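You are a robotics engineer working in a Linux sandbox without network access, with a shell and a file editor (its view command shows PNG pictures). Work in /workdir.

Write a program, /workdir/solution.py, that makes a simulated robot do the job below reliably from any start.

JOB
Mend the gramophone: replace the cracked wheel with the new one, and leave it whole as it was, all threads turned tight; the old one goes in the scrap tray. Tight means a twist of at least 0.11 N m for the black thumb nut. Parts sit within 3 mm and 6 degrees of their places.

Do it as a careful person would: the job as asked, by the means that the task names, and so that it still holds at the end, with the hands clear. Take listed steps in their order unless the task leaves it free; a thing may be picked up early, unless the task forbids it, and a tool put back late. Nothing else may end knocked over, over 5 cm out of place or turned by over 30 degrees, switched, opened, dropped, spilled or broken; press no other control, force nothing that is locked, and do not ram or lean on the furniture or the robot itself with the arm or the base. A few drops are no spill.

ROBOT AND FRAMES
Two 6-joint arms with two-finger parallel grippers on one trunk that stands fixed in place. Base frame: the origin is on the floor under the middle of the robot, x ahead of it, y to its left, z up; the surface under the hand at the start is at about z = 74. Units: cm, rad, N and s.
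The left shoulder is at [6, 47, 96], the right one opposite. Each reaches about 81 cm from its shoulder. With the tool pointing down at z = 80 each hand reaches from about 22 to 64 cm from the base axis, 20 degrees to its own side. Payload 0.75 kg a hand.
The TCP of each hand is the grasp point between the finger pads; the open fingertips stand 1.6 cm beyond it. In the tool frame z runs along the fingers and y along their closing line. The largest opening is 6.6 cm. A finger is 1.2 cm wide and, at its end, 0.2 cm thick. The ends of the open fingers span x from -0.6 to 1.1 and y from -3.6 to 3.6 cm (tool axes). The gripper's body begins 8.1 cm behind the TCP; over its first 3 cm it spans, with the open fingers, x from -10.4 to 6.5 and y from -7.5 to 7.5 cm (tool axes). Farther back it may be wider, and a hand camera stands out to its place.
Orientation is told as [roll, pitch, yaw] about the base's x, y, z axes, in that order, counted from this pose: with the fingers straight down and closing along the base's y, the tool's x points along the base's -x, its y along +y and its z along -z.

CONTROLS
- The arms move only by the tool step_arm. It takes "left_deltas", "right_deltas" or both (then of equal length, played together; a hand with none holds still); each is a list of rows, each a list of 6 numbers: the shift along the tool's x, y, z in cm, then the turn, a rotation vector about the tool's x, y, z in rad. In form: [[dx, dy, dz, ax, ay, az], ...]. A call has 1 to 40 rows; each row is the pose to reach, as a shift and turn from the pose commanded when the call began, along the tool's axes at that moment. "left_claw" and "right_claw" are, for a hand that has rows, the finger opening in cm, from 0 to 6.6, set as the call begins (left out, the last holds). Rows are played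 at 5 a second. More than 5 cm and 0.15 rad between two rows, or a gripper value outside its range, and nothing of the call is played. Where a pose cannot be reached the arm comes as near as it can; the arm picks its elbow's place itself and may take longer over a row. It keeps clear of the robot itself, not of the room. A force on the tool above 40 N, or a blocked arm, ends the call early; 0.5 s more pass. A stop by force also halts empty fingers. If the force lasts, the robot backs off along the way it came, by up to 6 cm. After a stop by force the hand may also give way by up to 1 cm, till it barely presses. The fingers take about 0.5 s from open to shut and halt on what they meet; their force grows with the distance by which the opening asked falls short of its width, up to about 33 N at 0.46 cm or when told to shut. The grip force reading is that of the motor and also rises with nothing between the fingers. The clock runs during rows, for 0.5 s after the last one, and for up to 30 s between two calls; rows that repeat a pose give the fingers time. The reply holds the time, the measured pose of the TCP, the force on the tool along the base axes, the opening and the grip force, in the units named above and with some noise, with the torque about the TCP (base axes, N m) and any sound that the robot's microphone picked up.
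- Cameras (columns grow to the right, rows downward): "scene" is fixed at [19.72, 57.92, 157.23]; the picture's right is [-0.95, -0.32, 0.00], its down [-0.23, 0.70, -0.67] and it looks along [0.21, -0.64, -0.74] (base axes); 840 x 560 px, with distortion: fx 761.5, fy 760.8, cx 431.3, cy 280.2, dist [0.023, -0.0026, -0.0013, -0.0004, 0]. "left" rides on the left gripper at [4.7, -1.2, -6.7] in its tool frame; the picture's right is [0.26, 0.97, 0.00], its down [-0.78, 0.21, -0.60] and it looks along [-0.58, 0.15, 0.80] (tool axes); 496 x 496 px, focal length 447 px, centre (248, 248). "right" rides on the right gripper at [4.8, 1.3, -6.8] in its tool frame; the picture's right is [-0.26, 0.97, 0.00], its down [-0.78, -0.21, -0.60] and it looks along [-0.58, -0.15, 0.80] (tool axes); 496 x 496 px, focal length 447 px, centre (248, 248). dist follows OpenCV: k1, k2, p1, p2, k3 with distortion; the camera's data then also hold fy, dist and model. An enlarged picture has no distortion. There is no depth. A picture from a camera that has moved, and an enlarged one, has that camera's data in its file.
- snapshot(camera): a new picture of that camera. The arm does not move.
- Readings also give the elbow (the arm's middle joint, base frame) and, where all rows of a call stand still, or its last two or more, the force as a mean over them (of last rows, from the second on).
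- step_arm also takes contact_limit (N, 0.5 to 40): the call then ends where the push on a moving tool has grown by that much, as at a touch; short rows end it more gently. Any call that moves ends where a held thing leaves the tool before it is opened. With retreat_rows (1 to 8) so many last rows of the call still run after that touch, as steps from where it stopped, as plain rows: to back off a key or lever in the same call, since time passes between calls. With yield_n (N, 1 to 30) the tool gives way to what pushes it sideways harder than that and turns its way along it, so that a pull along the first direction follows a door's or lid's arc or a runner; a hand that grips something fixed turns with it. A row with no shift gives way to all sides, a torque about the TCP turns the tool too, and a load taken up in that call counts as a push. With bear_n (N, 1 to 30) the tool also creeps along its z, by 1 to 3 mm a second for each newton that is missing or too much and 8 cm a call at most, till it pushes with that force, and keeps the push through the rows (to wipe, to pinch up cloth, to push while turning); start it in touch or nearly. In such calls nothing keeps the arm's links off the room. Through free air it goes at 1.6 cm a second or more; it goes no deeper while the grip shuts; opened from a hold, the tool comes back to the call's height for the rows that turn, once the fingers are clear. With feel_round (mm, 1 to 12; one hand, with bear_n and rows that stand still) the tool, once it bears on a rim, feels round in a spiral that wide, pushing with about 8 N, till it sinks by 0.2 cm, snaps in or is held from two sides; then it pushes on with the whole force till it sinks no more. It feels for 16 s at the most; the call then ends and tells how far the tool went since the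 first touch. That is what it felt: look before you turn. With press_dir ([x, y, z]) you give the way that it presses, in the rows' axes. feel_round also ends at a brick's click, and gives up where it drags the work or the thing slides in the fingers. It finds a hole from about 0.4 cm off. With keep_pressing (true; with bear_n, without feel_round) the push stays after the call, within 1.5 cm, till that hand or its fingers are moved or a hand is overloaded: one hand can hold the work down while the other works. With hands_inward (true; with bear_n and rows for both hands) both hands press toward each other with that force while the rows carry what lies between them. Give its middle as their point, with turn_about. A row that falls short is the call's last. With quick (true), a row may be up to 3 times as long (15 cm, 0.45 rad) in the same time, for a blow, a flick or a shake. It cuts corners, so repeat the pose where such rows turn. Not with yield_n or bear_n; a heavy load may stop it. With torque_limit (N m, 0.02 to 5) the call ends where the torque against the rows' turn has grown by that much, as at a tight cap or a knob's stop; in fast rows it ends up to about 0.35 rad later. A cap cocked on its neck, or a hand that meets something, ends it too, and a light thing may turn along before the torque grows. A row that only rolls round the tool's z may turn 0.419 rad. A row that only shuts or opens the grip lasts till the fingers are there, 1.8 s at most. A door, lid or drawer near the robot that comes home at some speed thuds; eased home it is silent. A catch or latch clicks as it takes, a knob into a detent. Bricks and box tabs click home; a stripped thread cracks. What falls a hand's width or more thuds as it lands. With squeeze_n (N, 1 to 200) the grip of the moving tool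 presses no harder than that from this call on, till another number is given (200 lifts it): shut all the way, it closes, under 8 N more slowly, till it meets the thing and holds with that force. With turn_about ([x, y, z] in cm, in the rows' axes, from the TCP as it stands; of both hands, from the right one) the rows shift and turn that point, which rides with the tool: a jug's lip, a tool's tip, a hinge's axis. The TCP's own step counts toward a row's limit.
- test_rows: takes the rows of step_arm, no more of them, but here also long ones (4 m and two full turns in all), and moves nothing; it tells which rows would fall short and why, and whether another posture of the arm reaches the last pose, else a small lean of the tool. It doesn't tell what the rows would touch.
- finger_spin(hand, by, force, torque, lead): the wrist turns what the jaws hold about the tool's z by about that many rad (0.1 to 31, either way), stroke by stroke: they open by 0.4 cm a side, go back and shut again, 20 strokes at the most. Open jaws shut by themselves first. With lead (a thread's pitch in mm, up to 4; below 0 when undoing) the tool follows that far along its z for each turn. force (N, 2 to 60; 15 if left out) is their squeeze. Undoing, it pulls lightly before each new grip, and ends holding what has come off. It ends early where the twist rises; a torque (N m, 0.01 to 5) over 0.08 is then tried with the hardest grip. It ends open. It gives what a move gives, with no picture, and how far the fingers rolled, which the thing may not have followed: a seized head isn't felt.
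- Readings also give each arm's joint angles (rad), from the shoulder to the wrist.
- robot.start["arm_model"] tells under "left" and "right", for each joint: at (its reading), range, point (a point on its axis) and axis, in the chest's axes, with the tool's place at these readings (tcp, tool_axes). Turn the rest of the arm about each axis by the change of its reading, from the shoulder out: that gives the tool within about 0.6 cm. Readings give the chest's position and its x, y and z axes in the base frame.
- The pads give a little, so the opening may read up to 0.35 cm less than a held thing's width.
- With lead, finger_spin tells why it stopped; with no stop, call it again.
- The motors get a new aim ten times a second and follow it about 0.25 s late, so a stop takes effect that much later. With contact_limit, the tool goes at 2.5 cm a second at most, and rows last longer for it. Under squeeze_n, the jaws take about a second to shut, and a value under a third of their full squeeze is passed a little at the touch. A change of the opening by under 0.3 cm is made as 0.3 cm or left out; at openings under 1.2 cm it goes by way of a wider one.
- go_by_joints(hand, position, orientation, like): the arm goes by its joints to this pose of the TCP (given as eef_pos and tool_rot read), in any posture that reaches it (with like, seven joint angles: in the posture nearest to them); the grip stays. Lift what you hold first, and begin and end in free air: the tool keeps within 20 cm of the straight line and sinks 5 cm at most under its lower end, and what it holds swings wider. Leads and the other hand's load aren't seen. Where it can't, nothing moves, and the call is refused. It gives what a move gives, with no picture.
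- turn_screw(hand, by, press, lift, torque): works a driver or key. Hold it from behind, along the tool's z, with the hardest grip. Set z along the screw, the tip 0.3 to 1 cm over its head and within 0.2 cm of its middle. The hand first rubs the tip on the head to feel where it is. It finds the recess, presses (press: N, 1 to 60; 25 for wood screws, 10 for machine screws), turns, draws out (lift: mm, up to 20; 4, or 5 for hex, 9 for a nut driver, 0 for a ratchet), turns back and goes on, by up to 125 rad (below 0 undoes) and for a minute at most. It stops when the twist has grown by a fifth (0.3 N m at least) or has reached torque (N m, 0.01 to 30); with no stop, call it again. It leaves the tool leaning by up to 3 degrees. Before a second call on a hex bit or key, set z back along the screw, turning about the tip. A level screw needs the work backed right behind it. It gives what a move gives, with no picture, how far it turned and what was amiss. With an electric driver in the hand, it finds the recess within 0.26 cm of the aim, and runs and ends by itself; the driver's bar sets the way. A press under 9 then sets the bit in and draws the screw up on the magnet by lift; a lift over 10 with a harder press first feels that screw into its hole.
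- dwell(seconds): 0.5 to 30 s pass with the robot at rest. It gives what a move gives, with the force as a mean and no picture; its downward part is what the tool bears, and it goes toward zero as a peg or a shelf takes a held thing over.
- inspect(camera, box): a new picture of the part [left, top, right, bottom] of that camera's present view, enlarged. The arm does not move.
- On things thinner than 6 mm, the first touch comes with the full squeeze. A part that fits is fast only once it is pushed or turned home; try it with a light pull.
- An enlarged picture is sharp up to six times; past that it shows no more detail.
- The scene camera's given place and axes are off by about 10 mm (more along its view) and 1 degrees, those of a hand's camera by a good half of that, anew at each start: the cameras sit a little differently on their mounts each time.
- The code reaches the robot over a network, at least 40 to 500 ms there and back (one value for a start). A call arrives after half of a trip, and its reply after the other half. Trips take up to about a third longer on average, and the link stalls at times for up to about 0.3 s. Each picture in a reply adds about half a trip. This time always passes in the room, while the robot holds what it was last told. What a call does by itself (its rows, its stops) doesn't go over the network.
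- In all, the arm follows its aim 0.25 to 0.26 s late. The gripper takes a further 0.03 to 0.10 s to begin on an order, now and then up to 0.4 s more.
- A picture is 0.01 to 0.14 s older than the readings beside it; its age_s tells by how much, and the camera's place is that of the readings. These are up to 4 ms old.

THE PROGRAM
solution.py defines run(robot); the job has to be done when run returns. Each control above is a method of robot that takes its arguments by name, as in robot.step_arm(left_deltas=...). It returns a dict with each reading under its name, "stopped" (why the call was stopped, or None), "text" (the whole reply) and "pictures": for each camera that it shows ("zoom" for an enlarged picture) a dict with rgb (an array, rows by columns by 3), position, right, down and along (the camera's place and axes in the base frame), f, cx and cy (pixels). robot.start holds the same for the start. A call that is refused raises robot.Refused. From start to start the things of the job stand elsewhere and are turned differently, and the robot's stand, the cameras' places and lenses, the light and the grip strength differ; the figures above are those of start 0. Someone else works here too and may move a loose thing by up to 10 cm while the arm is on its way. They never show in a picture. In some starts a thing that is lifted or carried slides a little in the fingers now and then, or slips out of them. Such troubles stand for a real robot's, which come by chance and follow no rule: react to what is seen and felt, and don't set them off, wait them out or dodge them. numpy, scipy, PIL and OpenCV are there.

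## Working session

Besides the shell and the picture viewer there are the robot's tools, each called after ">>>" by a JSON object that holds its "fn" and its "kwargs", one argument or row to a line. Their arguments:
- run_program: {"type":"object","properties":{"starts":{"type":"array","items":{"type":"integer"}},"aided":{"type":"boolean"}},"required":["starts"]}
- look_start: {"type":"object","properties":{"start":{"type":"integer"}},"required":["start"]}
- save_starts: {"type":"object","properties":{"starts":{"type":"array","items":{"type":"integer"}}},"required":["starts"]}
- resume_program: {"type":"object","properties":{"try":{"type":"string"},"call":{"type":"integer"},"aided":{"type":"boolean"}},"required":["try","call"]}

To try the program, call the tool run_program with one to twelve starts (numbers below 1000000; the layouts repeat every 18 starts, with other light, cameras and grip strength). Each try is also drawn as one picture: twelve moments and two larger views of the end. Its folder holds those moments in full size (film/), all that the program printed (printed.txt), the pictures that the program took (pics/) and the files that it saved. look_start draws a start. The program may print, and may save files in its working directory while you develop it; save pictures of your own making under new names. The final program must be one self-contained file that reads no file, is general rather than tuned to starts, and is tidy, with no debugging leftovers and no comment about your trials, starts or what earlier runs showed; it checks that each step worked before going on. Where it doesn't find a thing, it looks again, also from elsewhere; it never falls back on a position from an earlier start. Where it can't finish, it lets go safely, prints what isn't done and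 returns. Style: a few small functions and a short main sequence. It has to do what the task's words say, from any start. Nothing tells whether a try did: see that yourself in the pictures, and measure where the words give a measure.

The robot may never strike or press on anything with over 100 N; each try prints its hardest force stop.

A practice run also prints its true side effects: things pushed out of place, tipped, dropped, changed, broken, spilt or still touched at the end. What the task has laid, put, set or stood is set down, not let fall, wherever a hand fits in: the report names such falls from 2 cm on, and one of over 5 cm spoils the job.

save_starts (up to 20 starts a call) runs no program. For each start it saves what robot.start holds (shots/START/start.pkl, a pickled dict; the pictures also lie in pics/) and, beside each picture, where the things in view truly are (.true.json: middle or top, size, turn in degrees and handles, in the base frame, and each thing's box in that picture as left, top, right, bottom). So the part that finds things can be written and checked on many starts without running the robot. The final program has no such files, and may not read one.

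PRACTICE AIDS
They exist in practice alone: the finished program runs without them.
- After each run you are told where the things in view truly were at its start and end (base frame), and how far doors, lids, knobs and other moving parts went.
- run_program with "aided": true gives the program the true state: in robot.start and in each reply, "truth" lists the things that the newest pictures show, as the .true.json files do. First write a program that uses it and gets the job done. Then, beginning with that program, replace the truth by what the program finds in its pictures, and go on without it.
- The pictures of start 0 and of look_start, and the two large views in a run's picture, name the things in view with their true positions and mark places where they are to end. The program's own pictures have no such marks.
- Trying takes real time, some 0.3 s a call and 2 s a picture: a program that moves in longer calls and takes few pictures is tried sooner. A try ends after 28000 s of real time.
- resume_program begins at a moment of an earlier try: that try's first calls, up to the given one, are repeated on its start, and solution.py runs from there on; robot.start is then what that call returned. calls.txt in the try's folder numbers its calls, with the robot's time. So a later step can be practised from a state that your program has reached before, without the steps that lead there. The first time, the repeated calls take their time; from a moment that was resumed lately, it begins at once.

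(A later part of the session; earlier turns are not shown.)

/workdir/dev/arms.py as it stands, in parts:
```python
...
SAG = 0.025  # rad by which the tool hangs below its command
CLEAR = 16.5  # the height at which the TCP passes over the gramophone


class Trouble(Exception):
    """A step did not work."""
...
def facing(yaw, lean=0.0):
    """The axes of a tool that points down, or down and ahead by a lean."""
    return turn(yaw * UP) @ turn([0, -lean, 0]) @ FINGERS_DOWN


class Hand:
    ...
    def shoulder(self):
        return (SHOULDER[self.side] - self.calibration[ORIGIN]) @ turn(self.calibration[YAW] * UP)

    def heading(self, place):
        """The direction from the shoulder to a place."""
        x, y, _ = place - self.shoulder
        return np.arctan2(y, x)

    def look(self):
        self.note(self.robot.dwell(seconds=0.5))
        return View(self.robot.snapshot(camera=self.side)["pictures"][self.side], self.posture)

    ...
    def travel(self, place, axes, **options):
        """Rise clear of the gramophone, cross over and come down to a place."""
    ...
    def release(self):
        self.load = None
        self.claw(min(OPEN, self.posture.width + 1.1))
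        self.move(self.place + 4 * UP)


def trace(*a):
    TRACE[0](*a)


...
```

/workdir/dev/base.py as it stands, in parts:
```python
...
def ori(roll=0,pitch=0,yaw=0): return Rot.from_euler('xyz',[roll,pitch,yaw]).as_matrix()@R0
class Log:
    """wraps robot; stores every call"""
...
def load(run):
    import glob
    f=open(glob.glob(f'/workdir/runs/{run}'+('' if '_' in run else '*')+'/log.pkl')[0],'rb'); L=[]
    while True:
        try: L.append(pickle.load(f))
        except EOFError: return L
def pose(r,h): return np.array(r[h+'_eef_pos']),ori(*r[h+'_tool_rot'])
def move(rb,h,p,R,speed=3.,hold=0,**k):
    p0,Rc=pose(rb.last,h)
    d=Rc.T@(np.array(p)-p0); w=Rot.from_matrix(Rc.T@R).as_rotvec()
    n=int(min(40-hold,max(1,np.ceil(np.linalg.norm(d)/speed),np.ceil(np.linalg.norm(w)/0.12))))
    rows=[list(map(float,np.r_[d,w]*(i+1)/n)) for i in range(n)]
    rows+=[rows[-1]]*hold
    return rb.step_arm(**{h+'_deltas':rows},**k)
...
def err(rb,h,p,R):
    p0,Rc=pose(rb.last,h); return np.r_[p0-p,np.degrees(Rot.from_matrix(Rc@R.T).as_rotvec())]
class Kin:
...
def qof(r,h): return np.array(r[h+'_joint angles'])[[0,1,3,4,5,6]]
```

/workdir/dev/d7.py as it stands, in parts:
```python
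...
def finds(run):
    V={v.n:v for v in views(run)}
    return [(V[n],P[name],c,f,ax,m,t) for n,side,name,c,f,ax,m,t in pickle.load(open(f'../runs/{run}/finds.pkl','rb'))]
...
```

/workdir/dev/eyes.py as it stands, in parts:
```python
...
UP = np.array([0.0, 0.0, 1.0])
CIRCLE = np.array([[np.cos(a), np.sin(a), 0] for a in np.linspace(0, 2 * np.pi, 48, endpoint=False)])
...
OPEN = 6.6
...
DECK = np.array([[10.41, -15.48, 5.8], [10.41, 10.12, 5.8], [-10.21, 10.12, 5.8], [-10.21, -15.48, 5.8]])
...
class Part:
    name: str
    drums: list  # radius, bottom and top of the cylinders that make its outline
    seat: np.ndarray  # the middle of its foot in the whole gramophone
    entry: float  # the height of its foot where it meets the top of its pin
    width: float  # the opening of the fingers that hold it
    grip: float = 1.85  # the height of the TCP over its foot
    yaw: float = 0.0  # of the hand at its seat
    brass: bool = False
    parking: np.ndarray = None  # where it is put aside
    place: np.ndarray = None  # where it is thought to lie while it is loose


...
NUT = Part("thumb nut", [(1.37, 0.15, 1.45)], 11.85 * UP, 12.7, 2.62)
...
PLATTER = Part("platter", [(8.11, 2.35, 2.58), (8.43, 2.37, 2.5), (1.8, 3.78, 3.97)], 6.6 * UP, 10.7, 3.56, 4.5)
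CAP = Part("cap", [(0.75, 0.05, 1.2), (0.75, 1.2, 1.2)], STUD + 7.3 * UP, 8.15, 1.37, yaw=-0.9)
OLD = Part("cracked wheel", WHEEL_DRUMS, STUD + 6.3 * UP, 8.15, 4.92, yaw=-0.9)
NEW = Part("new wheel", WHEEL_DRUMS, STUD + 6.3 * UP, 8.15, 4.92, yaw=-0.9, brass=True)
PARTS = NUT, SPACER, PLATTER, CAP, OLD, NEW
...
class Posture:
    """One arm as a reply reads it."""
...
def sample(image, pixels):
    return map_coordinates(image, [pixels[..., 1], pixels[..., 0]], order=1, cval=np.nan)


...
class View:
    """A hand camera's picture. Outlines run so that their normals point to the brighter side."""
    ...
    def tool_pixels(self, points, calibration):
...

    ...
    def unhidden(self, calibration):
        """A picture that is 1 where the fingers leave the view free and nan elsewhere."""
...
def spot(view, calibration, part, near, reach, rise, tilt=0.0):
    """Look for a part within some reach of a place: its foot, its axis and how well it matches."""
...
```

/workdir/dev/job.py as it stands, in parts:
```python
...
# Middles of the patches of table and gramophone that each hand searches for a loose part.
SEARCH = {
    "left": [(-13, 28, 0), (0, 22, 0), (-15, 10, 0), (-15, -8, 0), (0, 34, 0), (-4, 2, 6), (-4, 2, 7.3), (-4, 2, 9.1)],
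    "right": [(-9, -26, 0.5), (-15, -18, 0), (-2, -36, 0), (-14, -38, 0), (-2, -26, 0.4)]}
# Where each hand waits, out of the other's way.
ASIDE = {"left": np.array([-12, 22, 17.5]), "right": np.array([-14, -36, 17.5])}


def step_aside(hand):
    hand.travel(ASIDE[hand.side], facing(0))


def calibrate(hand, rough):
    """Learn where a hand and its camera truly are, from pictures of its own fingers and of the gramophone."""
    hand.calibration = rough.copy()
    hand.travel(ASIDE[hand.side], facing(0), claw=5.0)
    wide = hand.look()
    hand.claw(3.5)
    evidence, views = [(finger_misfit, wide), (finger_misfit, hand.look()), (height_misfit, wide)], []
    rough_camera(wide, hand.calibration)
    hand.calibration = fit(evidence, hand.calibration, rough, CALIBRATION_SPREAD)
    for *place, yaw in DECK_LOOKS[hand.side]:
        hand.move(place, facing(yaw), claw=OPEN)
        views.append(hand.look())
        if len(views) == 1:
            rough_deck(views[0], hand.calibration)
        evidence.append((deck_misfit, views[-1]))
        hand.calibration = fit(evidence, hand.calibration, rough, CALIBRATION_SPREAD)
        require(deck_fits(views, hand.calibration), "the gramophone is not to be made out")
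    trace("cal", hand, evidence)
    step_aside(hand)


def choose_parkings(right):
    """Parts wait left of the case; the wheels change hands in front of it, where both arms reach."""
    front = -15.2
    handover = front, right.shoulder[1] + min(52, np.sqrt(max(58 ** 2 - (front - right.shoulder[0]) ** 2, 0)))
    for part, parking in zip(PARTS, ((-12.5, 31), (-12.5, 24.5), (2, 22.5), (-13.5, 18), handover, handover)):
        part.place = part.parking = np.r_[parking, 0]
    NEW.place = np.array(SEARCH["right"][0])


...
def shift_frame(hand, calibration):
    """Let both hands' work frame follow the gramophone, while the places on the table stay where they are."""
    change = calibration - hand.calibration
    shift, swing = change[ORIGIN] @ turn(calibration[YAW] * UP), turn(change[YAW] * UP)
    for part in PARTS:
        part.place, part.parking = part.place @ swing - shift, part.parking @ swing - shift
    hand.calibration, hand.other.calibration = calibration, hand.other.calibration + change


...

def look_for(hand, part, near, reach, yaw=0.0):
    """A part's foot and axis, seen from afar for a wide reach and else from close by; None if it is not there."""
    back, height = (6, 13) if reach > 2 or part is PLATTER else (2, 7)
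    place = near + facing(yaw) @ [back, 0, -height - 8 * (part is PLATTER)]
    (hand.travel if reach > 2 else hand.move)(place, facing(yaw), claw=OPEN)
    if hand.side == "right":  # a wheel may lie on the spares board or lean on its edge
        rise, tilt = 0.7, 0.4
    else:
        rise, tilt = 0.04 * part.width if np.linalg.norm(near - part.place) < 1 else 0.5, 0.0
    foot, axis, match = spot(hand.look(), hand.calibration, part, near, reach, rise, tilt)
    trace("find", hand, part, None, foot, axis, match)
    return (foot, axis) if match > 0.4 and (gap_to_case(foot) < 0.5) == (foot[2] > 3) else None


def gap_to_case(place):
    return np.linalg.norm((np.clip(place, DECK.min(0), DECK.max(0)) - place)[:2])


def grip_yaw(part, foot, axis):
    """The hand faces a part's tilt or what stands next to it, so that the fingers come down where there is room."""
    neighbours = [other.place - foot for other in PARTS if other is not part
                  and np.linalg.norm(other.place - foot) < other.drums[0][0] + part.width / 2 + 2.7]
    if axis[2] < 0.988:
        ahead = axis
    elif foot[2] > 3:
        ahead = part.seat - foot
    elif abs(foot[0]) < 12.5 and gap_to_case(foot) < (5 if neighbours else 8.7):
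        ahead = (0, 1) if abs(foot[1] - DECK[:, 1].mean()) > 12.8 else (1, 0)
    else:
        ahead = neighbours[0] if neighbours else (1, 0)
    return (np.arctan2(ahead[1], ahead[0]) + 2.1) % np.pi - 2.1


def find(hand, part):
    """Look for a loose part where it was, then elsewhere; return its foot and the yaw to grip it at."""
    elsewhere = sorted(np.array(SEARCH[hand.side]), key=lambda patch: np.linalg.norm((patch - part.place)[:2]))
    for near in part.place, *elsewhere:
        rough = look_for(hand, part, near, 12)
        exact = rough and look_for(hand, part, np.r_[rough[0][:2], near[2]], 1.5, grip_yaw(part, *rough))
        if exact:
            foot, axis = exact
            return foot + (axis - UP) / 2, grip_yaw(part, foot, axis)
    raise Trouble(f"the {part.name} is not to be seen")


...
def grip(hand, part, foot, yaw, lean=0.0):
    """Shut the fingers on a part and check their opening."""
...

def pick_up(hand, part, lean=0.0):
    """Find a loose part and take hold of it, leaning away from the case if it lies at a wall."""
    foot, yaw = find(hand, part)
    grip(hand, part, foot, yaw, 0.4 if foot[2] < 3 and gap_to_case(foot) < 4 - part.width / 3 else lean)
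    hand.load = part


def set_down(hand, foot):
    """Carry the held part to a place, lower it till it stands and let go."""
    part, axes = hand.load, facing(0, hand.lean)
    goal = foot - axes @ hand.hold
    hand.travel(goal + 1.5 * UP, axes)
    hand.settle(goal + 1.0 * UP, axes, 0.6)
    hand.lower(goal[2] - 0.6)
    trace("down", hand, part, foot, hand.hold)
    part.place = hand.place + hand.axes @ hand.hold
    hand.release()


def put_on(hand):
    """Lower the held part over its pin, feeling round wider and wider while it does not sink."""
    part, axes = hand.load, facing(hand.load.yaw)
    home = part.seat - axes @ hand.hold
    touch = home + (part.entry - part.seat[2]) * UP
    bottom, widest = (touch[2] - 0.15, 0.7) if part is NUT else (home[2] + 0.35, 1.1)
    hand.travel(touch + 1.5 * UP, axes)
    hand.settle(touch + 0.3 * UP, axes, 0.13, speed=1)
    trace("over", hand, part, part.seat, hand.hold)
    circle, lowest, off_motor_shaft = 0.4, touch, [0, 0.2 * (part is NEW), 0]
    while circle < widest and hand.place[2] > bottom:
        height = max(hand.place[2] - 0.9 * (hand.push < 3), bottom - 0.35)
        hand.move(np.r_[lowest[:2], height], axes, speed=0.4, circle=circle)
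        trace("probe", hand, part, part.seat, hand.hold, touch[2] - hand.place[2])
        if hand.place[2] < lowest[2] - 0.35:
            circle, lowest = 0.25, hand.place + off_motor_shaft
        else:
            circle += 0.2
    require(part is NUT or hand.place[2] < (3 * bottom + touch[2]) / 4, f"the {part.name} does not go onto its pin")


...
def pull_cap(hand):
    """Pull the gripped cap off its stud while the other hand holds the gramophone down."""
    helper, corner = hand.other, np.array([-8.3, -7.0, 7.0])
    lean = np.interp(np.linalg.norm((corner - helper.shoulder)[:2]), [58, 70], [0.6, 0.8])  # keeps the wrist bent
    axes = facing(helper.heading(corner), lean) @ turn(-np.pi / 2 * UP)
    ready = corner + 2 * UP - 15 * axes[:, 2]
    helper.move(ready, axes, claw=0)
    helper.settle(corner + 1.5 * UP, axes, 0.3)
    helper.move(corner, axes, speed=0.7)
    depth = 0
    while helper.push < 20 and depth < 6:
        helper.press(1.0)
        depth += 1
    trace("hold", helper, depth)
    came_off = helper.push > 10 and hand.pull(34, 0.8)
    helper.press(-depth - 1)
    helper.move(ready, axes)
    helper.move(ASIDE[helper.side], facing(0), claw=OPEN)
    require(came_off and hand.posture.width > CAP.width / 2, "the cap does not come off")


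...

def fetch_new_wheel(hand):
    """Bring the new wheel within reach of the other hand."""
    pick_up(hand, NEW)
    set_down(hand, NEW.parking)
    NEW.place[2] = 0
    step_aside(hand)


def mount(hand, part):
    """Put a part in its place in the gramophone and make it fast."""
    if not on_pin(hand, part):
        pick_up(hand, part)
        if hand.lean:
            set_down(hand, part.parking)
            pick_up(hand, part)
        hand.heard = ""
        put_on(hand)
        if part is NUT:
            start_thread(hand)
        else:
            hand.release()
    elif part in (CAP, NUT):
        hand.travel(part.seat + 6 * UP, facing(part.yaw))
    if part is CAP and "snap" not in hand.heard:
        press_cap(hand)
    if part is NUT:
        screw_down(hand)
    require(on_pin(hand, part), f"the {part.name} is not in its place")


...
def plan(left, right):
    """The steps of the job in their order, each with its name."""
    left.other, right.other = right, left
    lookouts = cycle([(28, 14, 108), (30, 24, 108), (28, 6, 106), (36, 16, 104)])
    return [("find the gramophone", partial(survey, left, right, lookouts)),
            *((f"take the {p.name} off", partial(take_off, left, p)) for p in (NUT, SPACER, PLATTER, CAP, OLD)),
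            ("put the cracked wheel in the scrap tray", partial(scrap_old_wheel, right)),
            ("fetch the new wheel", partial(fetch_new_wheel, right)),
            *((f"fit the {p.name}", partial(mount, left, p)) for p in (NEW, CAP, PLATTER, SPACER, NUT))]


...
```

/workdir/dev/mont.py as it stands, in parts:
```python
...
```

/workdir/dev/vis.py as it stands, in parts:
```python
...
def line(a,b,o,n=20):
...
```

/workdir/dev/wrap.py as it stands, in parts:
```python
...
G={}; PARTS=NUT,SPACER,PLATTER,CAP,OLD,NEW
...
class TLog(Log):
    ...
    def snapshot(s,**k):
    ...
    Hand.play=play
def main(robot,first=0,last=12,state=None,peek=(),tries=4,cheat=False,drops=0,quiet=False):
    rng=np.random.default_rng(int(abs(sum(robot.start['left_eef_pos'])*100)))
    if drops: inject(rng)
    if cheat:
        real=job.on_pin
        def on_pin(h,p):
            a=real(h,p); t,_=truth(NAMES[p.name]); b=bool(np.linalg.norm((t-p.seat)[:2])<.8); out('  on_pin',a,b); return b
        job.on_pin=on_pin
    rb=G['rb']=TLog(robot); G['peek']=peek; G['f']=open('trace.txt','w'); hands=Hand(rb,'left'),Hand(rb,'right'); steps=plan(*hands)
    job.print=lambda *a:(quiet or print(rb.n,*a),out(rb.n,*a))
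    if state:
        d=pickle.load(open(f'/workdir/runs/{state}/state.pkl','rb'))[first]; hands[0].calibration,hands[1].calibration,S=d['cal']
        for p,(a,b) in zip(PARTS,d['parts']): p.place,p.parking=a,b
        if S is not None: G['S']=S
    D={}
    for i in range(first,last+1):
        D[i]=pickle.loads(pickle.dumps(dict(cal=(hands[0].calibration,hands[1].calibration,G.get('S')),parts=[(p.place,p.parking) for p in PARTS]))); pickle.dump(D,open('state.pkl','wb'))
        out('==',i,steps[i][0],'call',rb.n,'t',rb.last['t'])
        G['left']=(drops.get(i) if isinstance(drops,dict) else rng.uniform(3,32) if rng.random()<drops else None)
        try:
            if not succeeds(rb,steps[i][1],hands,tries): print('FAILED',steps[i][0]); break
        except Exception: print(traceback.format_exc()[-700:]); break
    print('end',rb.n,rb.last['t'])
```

View /tmp/mcap.png

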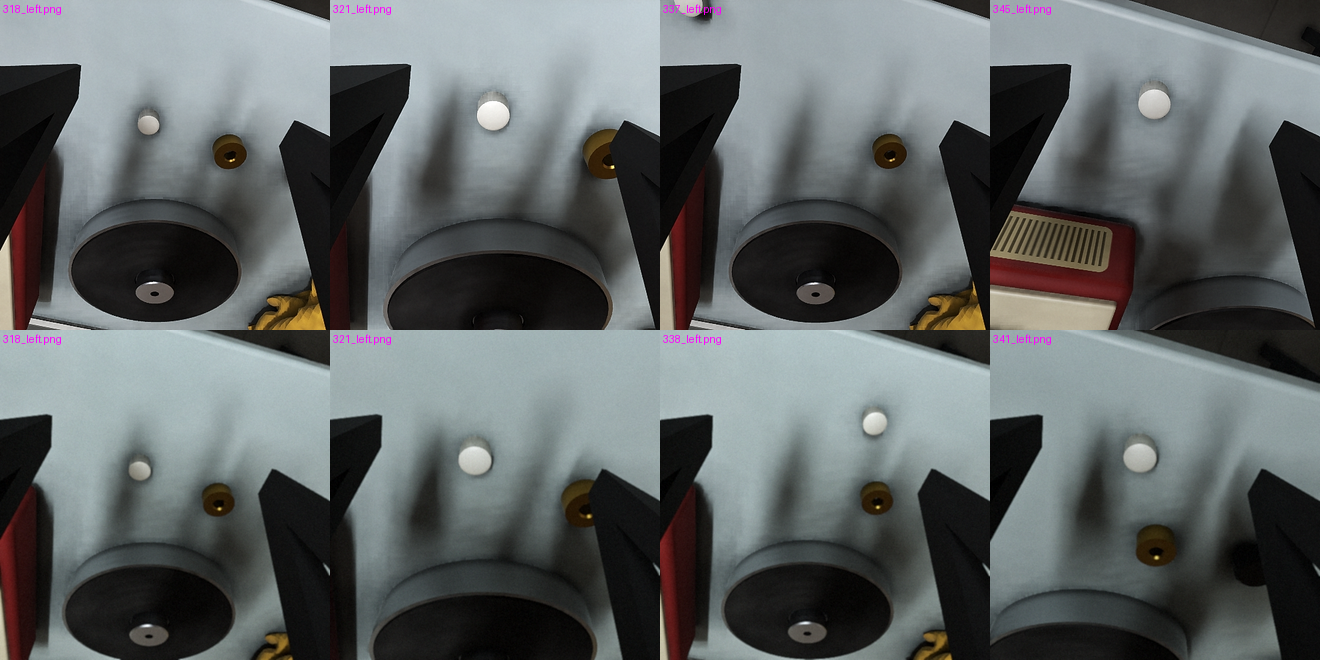

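```bash
cd /workdir/dev; cat > f1.py <<'E'
import pickle,sys
from job import *
from base import load
out=[]
for run in ('037_start200','037_start205'):
    L=load(run); F=pickle.load(open(f'/workdir/runs/{run}/finds.pkl','rb'))
    for side in 'left','right':
        n,_,name,cal,f,ax,m,t=[x for x in F if x[1]==side and x[4][2]<2][0]
        v=View(L[n][2]['pictures'][side],Posture(L[n-1][2],side)); free=v.unhidden(cal)
        for back,h in (6,13),(6,16.5),(8,16.5):
            tcp=np.array([-back,0,h]); rows=[]
            for x in range(14,-15,-2):
                r=''
                for y in range(16,-17,-2):
                    pts=np.array([x,y,0.5])+2.5*CIRCLE
                    s=np.nan_to_num(sample(free,v.tool_pixels((pts-tcp)@facing(0),cal))).mean()
                    r+=('O' if x==0==y else '#') if s>.9 else '+' if s>.65 else '.'
                rows.append(r)
            out.append([f'{side} {back} {h}'.ljust(17)]+rows)
for k in (0,6):
    for r in zip(*out[k:k+6]): print('  '.join(r))
E
python f1.py; cat > f2.py <<'E'
from base import *
import job
L=load('037_start200'); st=L[0][2]
for side in 'left','right':
    m=st['arm_model'][side]; K=Kin(m); print(side,np.array(m['range']).round(2).tolist()); print(K.pt.round(1),K.tcp)
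E
python f2.py
```

```text
left 6 13          left 6 16.5        left 8 16.5        right 6 13         right 6 16.5       right 8 16.5     
..###########....  .+###########+...  .+###########+...  ....#############  ...+#############  ...+#############
..+#########+....  ..+##########....  .+###########+...  ....+###########+  ...+############+  ...+#############
...#########+....  ...#########+....  ..+##########....  ....+##########+.  ....############.  ...+############+
...+########.....  ...+########.....  ...#########+....  ....+##########..  ....+##########+.  ....############.
....#######+.....  ....#######+.....  ...+########.....  .....#########+..  .....#########+..  ....+##########+.
....+######+.....  ....+######+.....  ....#######+.....  .....+#######+...  .....+#######+...  .....#########+..
.....+#####......  ...++######++....  ....+######+.....  ......######+....  .....+#######+...  .....+#######+...
....++##O#++.....  .+.++###O##++....  ...++###O##++....  ......+#O###+....  .....+##O####+...  .....+##O####+...
..+++######+.....  .############+...  .+.++######++....  .....++#####++...  ....++#######++..  .....+#######+...
..+#########+....  .+##########+....  .############+...  ......######+....  .....++#######+..  ....++#######++..
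...+#####++......  ..+#####++.......  .+##########+....  ........++###....  .........++###...  .....++#######+..
....#+++.........  ...##++..........  ..+#####++.......  .................  .................  .........++###...
.................  .................  ...##++..........  .................  .................  .................
.................  .................  .................  .................  .................  .................
.................  .................  .................  .................  .................  .................
left 6 13          left 6 16.5        left 8 16.5        right 6 13         right 6 16.5       right 8 16.5     
.############....  .############+...  +#############...  ....+############  ....+############  ....#############
.+###########....  .+###########+...  .############+...  ....+###########+  ....+###########+  ....+############
..+##########....  ..+##########....  .+###########+...  .....##########+.  .....###########.  ....+###########+
...#########+....  ..+#########+....  ..+##########....  .....+#########..  .....+#########+.  .....###########.
...+########.....  ...+########+....  ..+#########+....  .....+########+..  .....+########+..  .....+#########+.
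....+######+.....  ....#######+.....  ...+########+....  ......#######+...  ......########+..  .....+########+..
....+######+.....  ....+######+.....  ....#######+.....  ......+######....  .....++######++..  ......########+..
....+###O##+.....  ...++###O##++....  ....+###O##+.....  .....++#O###++...  ....++##O####++..  .....++#O####++..
...++######+.....  ..++########+....  ...++######++....  .....++#####++...  ...++#########+..  ....++#######++..
...+#######+.....  ..+#######+++....  ..++########+....  ....+########....  ....++########+..  ...++#########+..
....####++.......  ...+###++........  ..+#######+++....  ......+++###+....  .......+++###+...  ....++########+..
.....+...........  ....+............  ...+###++........  ..........++.....  ...........++....  .......+++###+...
.................  .................  ....+............  .................  .................  ...........++....
.................  .................  .................  .................  .................  .................
.................  .................  .................  .................  .................  .................
left [[-3.05, 3.05], [-1.82, 1.22], [0.0, 0.0], [0.03, 3.11], [-3.05, 3.05], [-1.83, 2.2], [-3.05, 3.05]]
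[[  6.   47.   91.2]
 [  6.   47.   96. ]
 [ 11.8  37.  124.3]
 [ 21.8  19.7 125.5]
 [ 26.8  11.1 126.1]
 [ 26.7  11.3 115.7]] [ 26.6   11.48 106.17]
right [[-3.05, 3.05], [-1.82, 1.22], [0.0, 0.0], [0.03, 3.11], [-3.05, 3.05], [-1.83, 2.2], [-3.05, 3.05]]
[[  6.  -47.   91.2]
 [  6.  -47.   96. ]
 [ 12.6 -35.5 123.6]
 [ 22.4 -18.3 126.4]
 [ 27.3  -9.7 127.8]
 [ 27.2 -10.  117.4]] [ 27.03 -10.16 107.88]
```

```bash
cd /workdir; cat > solution.py <<'E'
import sys; sys.path.insert(0,'/workdir/dev')
from base import *
def run(robot):
    rb=Log(robot)
    move(rb,'left',[30,44,91],ori())
    first=True
    for y in 47,38:
      for z in 90.5,81,76:
        for yaw in 0,-1.57,1.0:
            p0,Rc=pose(rb.last,'left'); R=ori(yaw=yaw); w=Rot.from_matrix(Rc.T@R).as_rotvec()
            xs=[28,26,24,22,20,18,16,14]
            o=robot.test_rows(left_deltas=[list(map(float,np.r_[Rc.T@(np.array([x,y,z])-p0),w])) for x in xs])
            print(y,z,yaw,o['text'][:230].replace('\n',' '))
    for p in [22,44,95],[22,25,95],[22,5,95]:
        move(rb,'left',p,ori(pitch=0.3),hold=2); rb.snapshot(camera='left')
E
```

```text
(no output)
```

>>> {"fn": "run_program", "kwargs": {
  "starts": [1012],
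  "aided": true
}}

```text
start 1012: the program ran to its end; ended at 17 s after 25 calls; force stops 0; side effects: none; picture: runs/039_start1012/film.png
truly, at the start (base frame, cm): new wheel middle [30.1, -9.1, 75.4], turned -179.0 degrees; gramophone platter middle [43.5, 15.5, 82.6], turned -90.0 degrees; brass spacer middle [43.5, 15.5, 85.2], turned -90.0 degrees; black thumb nut middle [43.5, 15.5, 86.7], turned -90.0 degrees; scrap tray inside top [47.6, -17.1, 74.4], turned -108.0 degrees; spares board middle [34.5, -12.0, 74.4], turned -90.0 degrees; red portable gramophone middle [43.5, 13.0, 80.4], turned -90.0 degrees; scrap tray middle [47.6, -17.1, 75.5], turned -108.0 degrees; gramophone leaflet middle [72.1, 17.8, 87.3], turned -87.0 degrees; red top cross middle [63.9, 25.5, 138.9], turned -90.0 degrees
truly, at the end (base frame, cm): gramophone platter middle [43.5, 15.5, 82.6], turned -90.0 degrees; brass spacer middle [43.5, 15.5, 85.2], turned -90.0 degrees; black thumb nut middle [43.5, 15.5, 86.7], turned -90.0 degrees; scrap tray inside top [47.6, -17.1, 74.4], turned -108.0 degrees; spares board middle [34.5, -12.0, 74.4], turned -90.0 degrees; red portable gramophone middle [43.5, 13.0, 80.4], turned -90.0 degrees; scrap tray middle [47.6, -17.1, 75.5], turned -108.0 degrees
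ld meet the robot's body; short by 1.9 cm and 0.0 rad; no clear posture reaches the last pose from here)
47 81 1.0 left hand would fall short: row 4, 5, 6, 7, 8 (row 4: the arm would meet the robot's body; short by 1.7 cm and 0.0 rad; no clear posture reaches the last pose from here)
47 76 0 left hand would fall short: row 4, 5, 6, 7, 8 (row 4: the arm would meet the robot's body; short by 1.4 cm and 0.0 rad; no clear posture reaches the last pose from here)
47 76 -1.57 left hand would fall short: row 3, 4, 5, 6, 7, 8 (row 3: the arm would meet the robot's body; short by 1.1 cm and 0.0 rad; no clear posture reaches the last pose from here)
47 76 1.0 left hand would fall short: row 3, 4, 5, 6, 7, 8 (row 3: the arm would meet the robot's body; short by 0.8 cm and 0.0 rad; no clear posture reaches the last pose from here)
38 90.5 0 left hand would fall short: row 7, 8 (row 7: the arm would meet the robot's body; short by 0.4 cm and 0.0 rad; no clear posture reaches the last pose from here)
38 90.5 -1.57 left hand would fall short: row 7, 8 (row 7: the arm would meet the robot's body; short by 0.6 cm and 0.0 rad; no clear posture reaches the last pose from here; it does with the tool turned by [0.0, 0.524, 0.0] rad about the base 
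38 90.5 1.0 left hand would fall short: row 7, 8 (row 7: the arm would meet the robot's body; short by 1.4 cm and 0.0 rad; no clear posture reaches the last pose from here)
38 81 0 left hand would fall short: row 6, 7, 8 (row 6: the arm would meet the robot's body; short by 1.5 cm and 0.0 rad; no clear posture reaches the last pose from here)
38 81 -1.57 left hand would fall short: row 4, 5, 6, 7, 8 (row 4: the arm would meet the robot's body; short by 0.9 cm and 0.0 rad; no clear posture reaches the last pose from here)
38 81 1.0 left hand would fall short: row 4, 5, 6, 7, 8 (row 4: the arm would meet the robot's body; short by 0.9 cm and 0.0 rad; no clear posture reaches the last pose from here)
38 76 0 left hand would fall short: row 4, 5, 6, 7, 8 (row 4: the arm would meet the robot's body; short by 1.4 cm and 0.0 rad; no clear posture reaches the last pose from here)
38 76 -1.57 left hand would fall short: row 3, 4, 5, 6, 7, 8 (row 3: the arm would meet the robot's body; short by 1.0 cm and 0.0 rad; no clear posture reaches the last pose from here)
38 76 1.0 left hand would fall short: row 3, 4, 5, 6, 7, 8 (row 3: the arm would meet the robot's body; short by 0.8 cm and 0.0 rad; no clear posture reaches the last pose from here)
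```

```bash
cd /workdir; cp dev/solution_v2.py solution.py; cut -c1-150 runs/039_start1012/printed.txt | head -6; python dev/mont.py /tmp/m.png 4 330 runs/039_start1012/pics/0[1-9]*_left.png runs/039_start1012/pics/00[1-9]*_left.png  runs/039_start1012/pics/000_scene.png 2>&1 | tail -1; ls runs/039_start1012/pics
```

```text
47 90.5 0 left hand would fall short: row 7, 8 (row 7: the arm would meet the robot's body; short by 1.3 cm and 0.0 rad; no clear posture reaches the 
47 90.5 -1.57 left hand would fall short: row 6, 7, 8 (row 6: the arm would meet the robot's body; short by 1.9 cm and 0.0 rad; no clear posture reach
47 90.5 1.0 left hand would fall short: row 6, 7, 8 (row 6: the arm would meet the robot's body; short by 1.8 cm and 0.0 rad; no clear posture reaches
47 81 0 left hand would fall short: row 5, 6, 7, 8 (row 5: the arm would meet the robot's body; short by 2.2 cm and 0.0 rad; no clear posture reaches 
47 81 -1.57 left hand would fall short: row 4, 5, 6, 7, 8 (row 4: the arm would meet the robot's body; short by 1.9 cm and 0.0 rad; no clear posture r
47 81 1.0 left hand would fall short: row 4, 5, 6, 7, 8 (row 4: the arm would meet the robot's body; short by 1.7 cm and 0.0 rad; no clear posture rea
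FileNotFoundError: [Errno 2] No such file or directory: 'runs/039_start1012/pics/00[1-9]*_left.png'
000_left.json
000_left.png
000_right.json
000_right.png
000_scene.json
000_scene.png
022_left.json
022_left.png
025_left.json
025_left.png
028_left.json
028_left.png
```

```bash
cd /workdir; cat > dev/f3.py <<'E'
import json,numpy as np,sys
from PIL import Image,ImageDraw
from scipy.ndimage import map_coordinates
def top(f,z=74):
    c=json.load(open(f[:-4]+'.json')); im=np.array(Image.open(f).convert('RGB'))
    X,Y=np.meshgrid(np.arange(90,5,-.2),np.arange(75,-60,-.2),indexing='ij'); P=np.stack([X,Y,0*X+z],-1)-c['position']
    d=P@c['along']; u=c['f']*(P@c['right'])/d+c['cx']; v=c['f']*(P@c['down'])/d+c['cy']; u[d<0]=-9
    return np.stack([map_coordinates(im[...,k],[v,u],order=1) for k in range(3)],-1)
def merge(fs):
    o=top(fs[0])
    for f in fs[1:]:
        t=top(f); m=o.sum(2)<60; o[m]=t[m]
    im=Image.fromarray(o); d=ImageDraw.Draw(im)
    for x in range(10,90,10): d.line([0,(90-x)*5,675,(90-x)*5],fill=(255,0,255)); d.text((2,(90-x)*5),str(x),fill=(255,255,0))
    for y in range(-50,75,25): d.text(((75-y)*5,2),str(y),fill=(255,255,0))
    return np.array(im)
R='runs/'
a=merge([R+'039_start1012/pics/'+n+'.png' for n in('022_left','025_left','028_left')]+[R+'038_start1012/pics/'+n+'.png' for n in ('251_right','275_right','000_right')])
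b=merge([R+'038_start1015/pics/'+n+'.png' for n in('345_left','342_left','000_left','000_right','447_left')])
Image.fromarray(np.hstack([a,b])).save('/tmp/m.png')
E
python dev/f3.py
```

```text
(no output)
```

View /tmp/m.png

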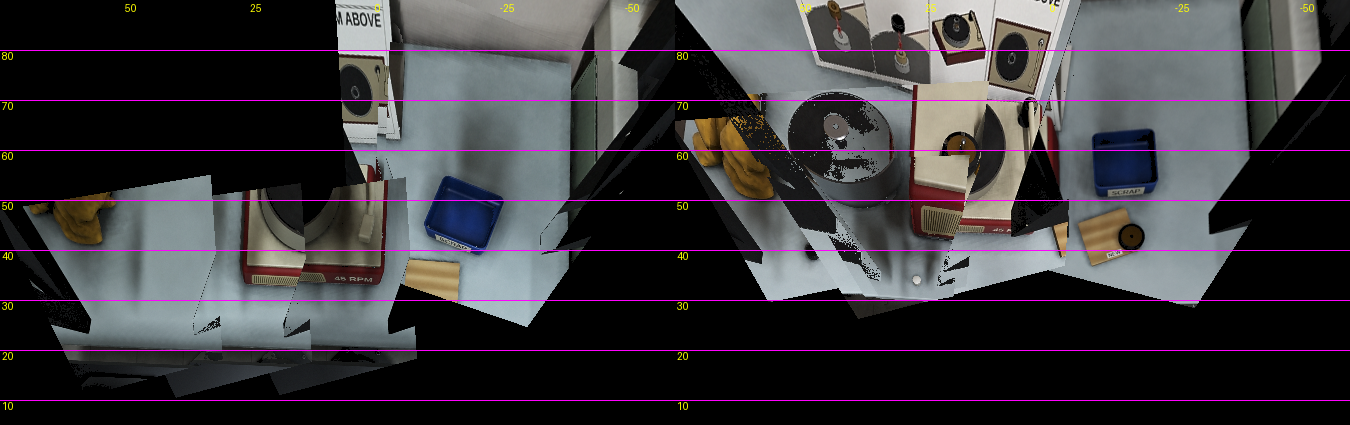

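```bash
cd /workdir; cat > solution.py <<'E'
import sys; sys.path.insert(0,'/workdir/dev')
from base import *
def run(robot):
    rb=Log(robot)
    def go(p,yaw=0,lean=0,h='left'):
        R=Rot.from_rotvec([0,0,yaw]).as_matrix()@ori(pitch=-lean)
        o=move(rb,h,p,R,hold=2); t=[l for l in o['text'].splitlines() if 'short' in l]
        print(p,yaw,lean,err(rb,h,p,R).round(1),qof(o,h)[3:5],(o['stopped'] or '')[:60],t[0][10:170] if t else '')
    go([30,40,91]); go([14,40,90.5]); go([30,40,91]); go([20,40,81]); go([30,40,91]); go([21,46,90],0,-.4); go([21,46,76.5],0,-.4); go([24,30,90],1,-.4); go([22,30,76.5],1,-.4)
    go([24,30,90],-1.5,0); go([24,30,76.5],-1.5,0); go([26,38,92]); go([24,0,92],h='right'); go([24,16,90.5],h='right'); go([24,0,92],h='right')
E
```

```text
(no output)
```

>>> {"fn": "run_program", "kwargs": {
  "starts": [1012],
  "aided": true
}}

```text
start 1012: the program ran to its end; ended at 38 s after 15 calls; force stops 0; side effects: none; picture: runs/040_start1012/film.png
truly, at the start (base frame, cm): new wheel middle [30.1, -9.1, 75.4], turned -179.0 degrees; gramophone platter middle [43.5, 15.5, 82.6], turned -90.0 degrees; brass spacer middle [43.5, 15.5, 85.2], turned -90.0 degrees; black thumb nut middle [43.5, 15.5, 86.7], turned -90.0 degrees; scrap tray inside top [47.6, -17.1, 74.4], turned -108.0 degrees; spares board middle [34.5, -12.0, 74.4], turned -90.0 degrees; red portable gramophone middle [43.5, 13.0, 80.4], turned -90.0 degrees; scrap tray middle [47.6, -17.1, 75.5], turned -108.0 degrees; gramophone leaflet middle [72.1, 17.8, 87.3], turned -87.0 degrees; red top cross middle [63.9, 25.5, 138.9], turned -90.0 degrees
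truly, at the end (base frame, cm): new wheel middle [30.1, -9.1, 75.4], turned -179.0 degrees; gramophone platter middle [43.5, 15.5, 82.6], turned -90.0 degrees; brass spacer middle [43.5, 15.5, 85.2], turned -90.0 degrees; black thumb nut middle [43.5, 15.5, 86.7], turned -90.0 degrees; scrap tray inside top [47.6, -17.1, 74.4], turned -108.0 degrees; spares board middle [34.5, -12.0, 74.4], turned -90.0 degrees; red portable gramophone middle [43.5, 13.0, 80.4], turned -90.0 degrees; scrap tray middle [47.6, -17.1, 75.5], turned -108.0 degrees; small yellow t-shirt middle [51.0, 59.2, 77.0], its own corners (two of the hem, then the upper outer ends) [[45.6, 57.6, 74.1], [46.8, 63.8, 74.1], [49.2, 68.8, 74.1], [55.5, 57.4, 74.1]], the middle of its top edge [49.8, 64.3, 77.3], 21% lying open
[30, 40, 91] 0 0 [ 0.1 -0.3  0.  -0.5  0.1  0.1] [0.012 1.026]  
[14, 40, 90.5] 0 0 [ 3.   0.   0.1 -0.4 -0.8  0.2] [0.    1.133]  out of reach, approached as far as the arm can: row 6 (row 6: the arm would meet the robot's body; short by 2.9 cm and 0.0 rad)
[30, 40, 91] 0 0 [-0.7  0.1 -0.4  0.3  0.8 -0.3] [-0.002  1.026]  
[20, 40, 81] 0 0 [ 0.8 -0.1  0.4 -0.4 -1.  -0.1] [-0.002  0.553]  
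[30, 40, 91] 0 0 [-0.6 -0.  -0.5  0.4  1.   0.3] [-0.002  1.025]  
[21, 46, 90] 0 -0.4 [ 0.6 -0.1  0.  -0.3 -0.7 -0.1] [0.023 1.314]  
[21, 46, 76.5] 0 -0.4 [ 0.2  0.1  0.2  0.1 -0.1 -0. ] [0.021 0.726]  
[24, 30, 90] 1 -0.4 [-0.7  0.6 -0.7  0.6  1.1 -0.1] [0.468 1.026]  
[22, 30, 76.5] 1 -0.4 [ 1.1 -0.4  2.6 -0.4 -0.6  0.4] [0.752 0.606]  out of reach, approached as far as the arm can: row 5 (row 5: the arm would meet the robot's body; short by 1.9 cm and 0.0 rad)
[24, 30, 90] -1.5 0 [-0.3  0.2 -0.5  0.6  0.6  0.5] [-0.002  0.976]  
[24, 30, 76.5] -1.5 0 [ 0.4 -0.4  0.6 -0.6 -0.8 -0.5] [-0.009  0.429]  
[26, 38, 92] 0 0 [-0.5  0.1 -0.7  0.5  1.2 -0.6] [0.002 1.07 ]  
[24, 0, 92] 0 0 [-0.1 -0.4  0.1 -0.6 -0.1  0.2] [-0.005  1.368]  
[24, 16, 90.5] 0 0 [ 0.4 -7.5  0.5 -0.7 -0.1 -0. ] [-0.005  1.796]   out of reach, approached as far as the arm can: row 4 (row 4: the arm is stretched; short by 2.2 cm and 0.0 rad)
[24, 0, 92] 0 0 [-0.5  0.3 -0.7 -0.3  0.1 -0.5] [0.002 1.351]
```

```bash
cd /workdir/dev; cp ../dev/solution_v2.py ../solution.py; mkdir -p v2; cp eyes.py arms.py job.py v2/; python - <<'E'
def sub(f,*pairs):
    s=open(f).read()
    for a,b in pairs:
        assert s.count(a)==1,(f,a,s.count(a)); s=s.replace(a,b)
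    open(f,'w').write(s)
sub('eyes.py',("# where it is thought to lie while it is loose","# where it was last seen or put"))
sub('arms.py',("CLEAR = 16.5  # the height at which the TCP passes over the gramophone\n","CLEAR = 16.5  # the height at which the TCP passes over the gramophone\nREACH = 59.0  # how far from its shoulder a hand can point straight down\n"),
('''    def look(self):''','''    def distance(self, place):
        return np.linalg.norm((place - self.shoulder)[:2])

    def look(self):'''))
s=open('job.py').read()
def between(a,b): i=s.index(a); return s[i:s.index(b,i)]
sub('job.py',
(between('SEARCH = {','\n\ndef step_aside'),'''SEARCH = {
    "left": [(-13, 28, 0), (0, 22, 0), (-15, 10, 0), (-15, -8, 0), (0, 34, 0), (-4, 2, 6), (-4, 2, 7.3), (-4, 2, 9.1)],
    "right": [(-9, -26, 0.5), (-15, -18, 0), (-2, -36, 0), (-14, -38, 0), (-2, -26, 0.4)]}
# The same round the place where a part was last.
AROUND = np.array([(-7, 5, 0), (-7, -5, 0), (1, -9, 0), (1, 9, 0)])
# Where each hand sees its fingers against the bare table.
FINGER_LOOK = {"left": np.array([-12, 22, 17.5]), "right": np.array([-14, -36, 17.5])}
# Where each hand waits, out of the other's way.
ASIDE = {"left": np.array([-12, 22, 17.5]), "right": np.array([-14, -44, 17.5])}
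'''),
('hand.travel(ASIDE[hand.side], facing(0), claw=5.0)','hand.travel(FINGER_LOOK[hand.side], facing(0), claw=5.0)'),
('        part.place = part.parking = np.r_[parking, 0]\n','        part.place, part.parking = part.seat, np.r_[parking, 0]\n'),
('np.sqrt(max(58 ** 2 - (front - right.shoulder[0]) ** 2, 0)))','np.sqrt(max(58 ** 2 - (front - right.shoulder[0]) ** 2, 0)))'),
('''        part.place, part.parking = part.place @ swing - shift, part.parking @ swing - shift
''','''        part.parking = part.parking @ swing - shift
        if part.place[2] < 3:
            part.place = part.place @ swing - shift
'''),
(between('def look_for','def grip_yaw'),'''def gap_to_case(place):
    return np.linalg.norm((np.clip(place, DECK.min(0), DECK.max(0)) - place)[:2])


def floor_under(place):
    """The height of what a loose part would lie on: the table, the deck, or the platter or wheel on it."""
    tops = [disc.seat[2] + disc.drums[0][2] for disc in (PLATTER, OLD, NEW)
            if disc.place is disc.seat and np.linalg.norm((place - disc.seat)[:2]) < disc.drums[0][0] + 0.6]
    return max(tops, default=DECK[0, 2] if gap_to_case(place) < 0.5 else 0)


def look_for(hand, part, near, reach, yaw=0.0):
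    """A part's foot and axis, seen from afar for a wide reach and else from close by; None if it is not there."""
    back, height = (6, 21) if part is PLATTER else (6, CLEAR) if reach > 2 else (2, 7)
    if hand.distance(near) > REACH:
        back, yaw = back + hand.distance(near) - REACH, hand.heading(near)
    place = near + facing(yaw) @ [back, 0, -height]
    place[0] = max(place[0], hand.shoulder[0] + 13.5)  # clear of the robot's body
    (hand.travel if reach > 2 else hand.move)(place, facing(yaw), claw=OPEN)
    if hand.side == "left" and np.linalg.norm(near - part.parking) < 1.2:  # the hand has felt the table there
        rise, tilt = 0.04 * part.width, 0.0
    else:  # a wheel may lie on the spares board or lean on its edge
        rise, tilt = (0.7, 0.4) if part in (OLD, NEW) else (0.5, 0.0)
    view = hand.look()
    foot, axis, match = spot(view, hand.calibration, part, near, reach, rise, tilt)
    trace("find", hand, part, view, foot, axis, match)
    return (foot, axis) if match > 0.4 and abs(near[2] - floor_under(foot)) < 1 else None


'''),
(between('    elsewhere = sorted','    raise Trouble(f"the {part.name} is not to be seen")'),'''    patches = np.vstack([part.place * [1, 1, 0] + AROUND, SEARCH[hand.side]])
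    for near in part.place, *sorted(patches, key=lambda patch: np.linalg.norm((patch - part.place)[:2])):
        rough = look_for(hand, part, near, 12)
        exact = rough and look_for(hand, part, np.r_[rough[0][:2], near[2]], 1.5, grip_yaw(part, *rough))
        if exact:
            foot, axis = exact
            part.place = np.r_[foot[:2], near[2]]
            return foot + (axis - UP) / 2, grip_yaw(part, foot, axis)
'''),
(between('def pick_up','def set_down'),''),
('def put_on(hand):','''def grip_lean(hand, part, foot):
    """The hand leans away from the robot's body or the case's wall, and to reach far."""
    if foot[0] < hand.shoulder[0] + 18.5:
        return -0.25
    at_wall = foot[2] < 3 and gap_to_case(foot) < 4 - part.width / 3
    return 0.4 if at_wall or hand.distance(foot) > REACH else 0.0


def fetch(hand, part):
    """Find a loose part and bring it to its parking."""
    foot, yaw = find(hand, part)
    grip(hand, part, foot, yaw, grip_lean(hand, part, foot))
    hand.load = part
    set_down(hand, part.parking)
    if hand.side == "right":  # the height that it felt does not hold for the left hand
        part.place[2] = 0
    step_aside(hand)


def pick_up(hand, part, lean=0.0):
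    """Find a loose part and take hold of it; from an awkward place the hand that reaches it fetches it first."""
    foot, yaw = find(hand, part)
    helper = hand.other if hand.distance(foot) > max(REACH, hand.other.distance(foot)) else hand
    if helper is not hand or grip_lean(hand, part, foot) not in (0, lean):
        step_aside(hand)
        fetch(helper, part)
        foot, yaw = find(hand, part)
    grip(hand, part, foot, yaw, lean)
    hand.load = part


def put_on(hand):'''),
(between('def fetch_new_wheel','def mount'),''),
('''        if hand.lean:
            set_down(hand, part.parking)
            pick_up(hand, part)
''',''),
('''        else:
            hand.release()
    elif part in (CAP, NUT):
        hand.travel(part.seat + 6 * UP, facing(part.yaw))
''','''        else:
            hand.release()
    elif part in (CAP, NUT):
        hand.travel(part.seat + 6 * UP, facing(part.yaw))
    part.place = part.seat
'''),
('partial(fetch_new_wheel, right)','partial(fetch, right, NEW)'),
('np.interp(np.linalg.norm((corner - helper.shoulder)[:2]), [58, 70]','np.interp(helper.distance(corner), [58, 70]'),
)
sub('wrap.py',('def main(robot,first=0,last=12,state=None,peek=(),tries=4,cheat=False,drops=0,quiet=False):\n    rng=np.random.default_rng(int(abs(sum(robot.start[\'left_eef_pos\'])*100)))\n',
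'''def displace(rng,fixed):
    real=job.set_down; true={}; done=set()
    def free(h,p,f):
        r=max(d[0] for d in p.drums); S=G['S']
        if f[0]-r<-21.5 or f[0]+r>16 or f[0]+S[0]<22.5 or gap_to_case(f)<r+(0.5 if p is PLATTER else 1.5) or h.distance(f)>58.5: return False
        if f[0]+r>0 and f[1]+r>36: return False
        if f[0]>-12 and gap_to_case(f)<r+3 and p is not PLATTER: return False
        if np.linalg.norm(f[:2]+S[:2]-G['board'])<r+7.5 or (p is OLD and np.linalg.norm(f[:2]+S[:2]-G['new'])<8): return False
        for o in PARTS[:4]:
            if o is not p and np.linalg.norm(f-true.get(o,o.parking))<r+max(d[0] for d in o.drums)+1.5: return False
        return np.linalg.norm(f-OLD.parking)>r+5 or p in(OLD,NEW)
    def set_down(h,foot):
        p=h.load
        if foot is not p.parking or p in done: return real(h,foot)
        done.add(p)
        for _ in range(300):
            a=rng.uniform(0,7); f=foot+rng.uniform(6,10)*np.array([np.cos(a),np.sin(a),0])
            if free(h,p,f) and f[0]+G['S'][0]>24: break
        else: f=foot
        if p.name in fixed: f=foot+np.r_[fixed[p.name],0]
        true[p]=f; real(h,f); p.place=p.place+foot-f; out(G['rb'].n,'MOVED',p.name,f-foot,'to',f)
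    job.set_down=set_down
def main(robot,first=0,last=12,state=None,peek=(),tries=4,cheat=False,drops=0,quiet=False,moves=None):
    rng=np.random.default_rng(int(abs(sum(robot.start['left_eef_pos'])*100)))
    if moves is not None:
        displace(rng,moves)
        for k,n in ('board','spares board'),('new','new wheel'):
            G[k]=np.array(([t['centre'][:2] for t in robot.start.get('truth',[]) if n in t['name'] and 'centre' in t and 'goal' not in t['name']]+[[0,0]])[0])
'''))
E
python -c "import job,wrap"; grep -n "def mount" -A22 job.py
```

```text
401:def mount(hand, part):
402-    """Put a part in its place in the gramophone and make it fast."""
403-    if not on_pin(hand, part):
404-        pick_up(hand, part)
405-        hand.heard = ""
406-        put_on(hand)
407-        if part is NUT:
408-            start_thread(hand)
409-        else:
410-            hand.release()
411-    elif part in (CAP, NUT):
412-        hand.travel(part.seat + 6 * UP, facing(part.yaw))
413-    part.place = part.seat
414-    if part is CAP and "snap" not in hand.heard:
415-        press_cap(hand)
416-    if part is NUT:
417-        screw_down(hand)
418-    require(on_pin(hand, part), f"the {part.name} is not in its place")
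419-
420-
421-def let_go(hand):
422-    """Put down what a hand carries, open it and take it aside."""
423-    if hand.load:
```

```bash
cd /workdir/dev; cat > sub.py <<'E'
def sub(f,*pairs):
    s=open(f).read()
    for a,b in pairs:
        assert s.count(a)==1,(f,a,s.count(a)); s=s.replace(a,b)
    open(f,'w').write(s)
def between(f,a,b):
    s=open(f).read(); i=s.index(a); return s[i:s.index(b,i)]
E
python - <<'E'
from sub import *
sub('job.py',(between('job.py','def floor_under','def look_for'),'''def floor_under(part, foot):
    """The height of what a loose part would lie on: the table, the deck, or the platter or wheel on the deck."""
    tops = [disc.place[2] + disc.drums[0][2] for disc in (PLATTER, OLD, NEW) if disc is not part
            and disc.place[2] > 3 and np.linalg.norm((foot - disc.place)[:2]) < disc.drums[0][0] + 0.6]
    return max(tops, default=DECK[0, 2] if gap_to_case(foot) < 0.5 else 0)


'''),('floor_under(foot))','floor_under(part, foot))'),('(6, CLEAR) if','(6, 17) if'),('part.parking) < 1.2:','part.parking) < 1.5:'))
E
python -c "import job,wrap"; cat > ../solution.py <<'E'
import sys; sys.path.insert(0,'/workdir/dev')
import wrap
def run(robot):
    wrap.main(robot,peek=('over',))
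E
```

```text
(no output)
```

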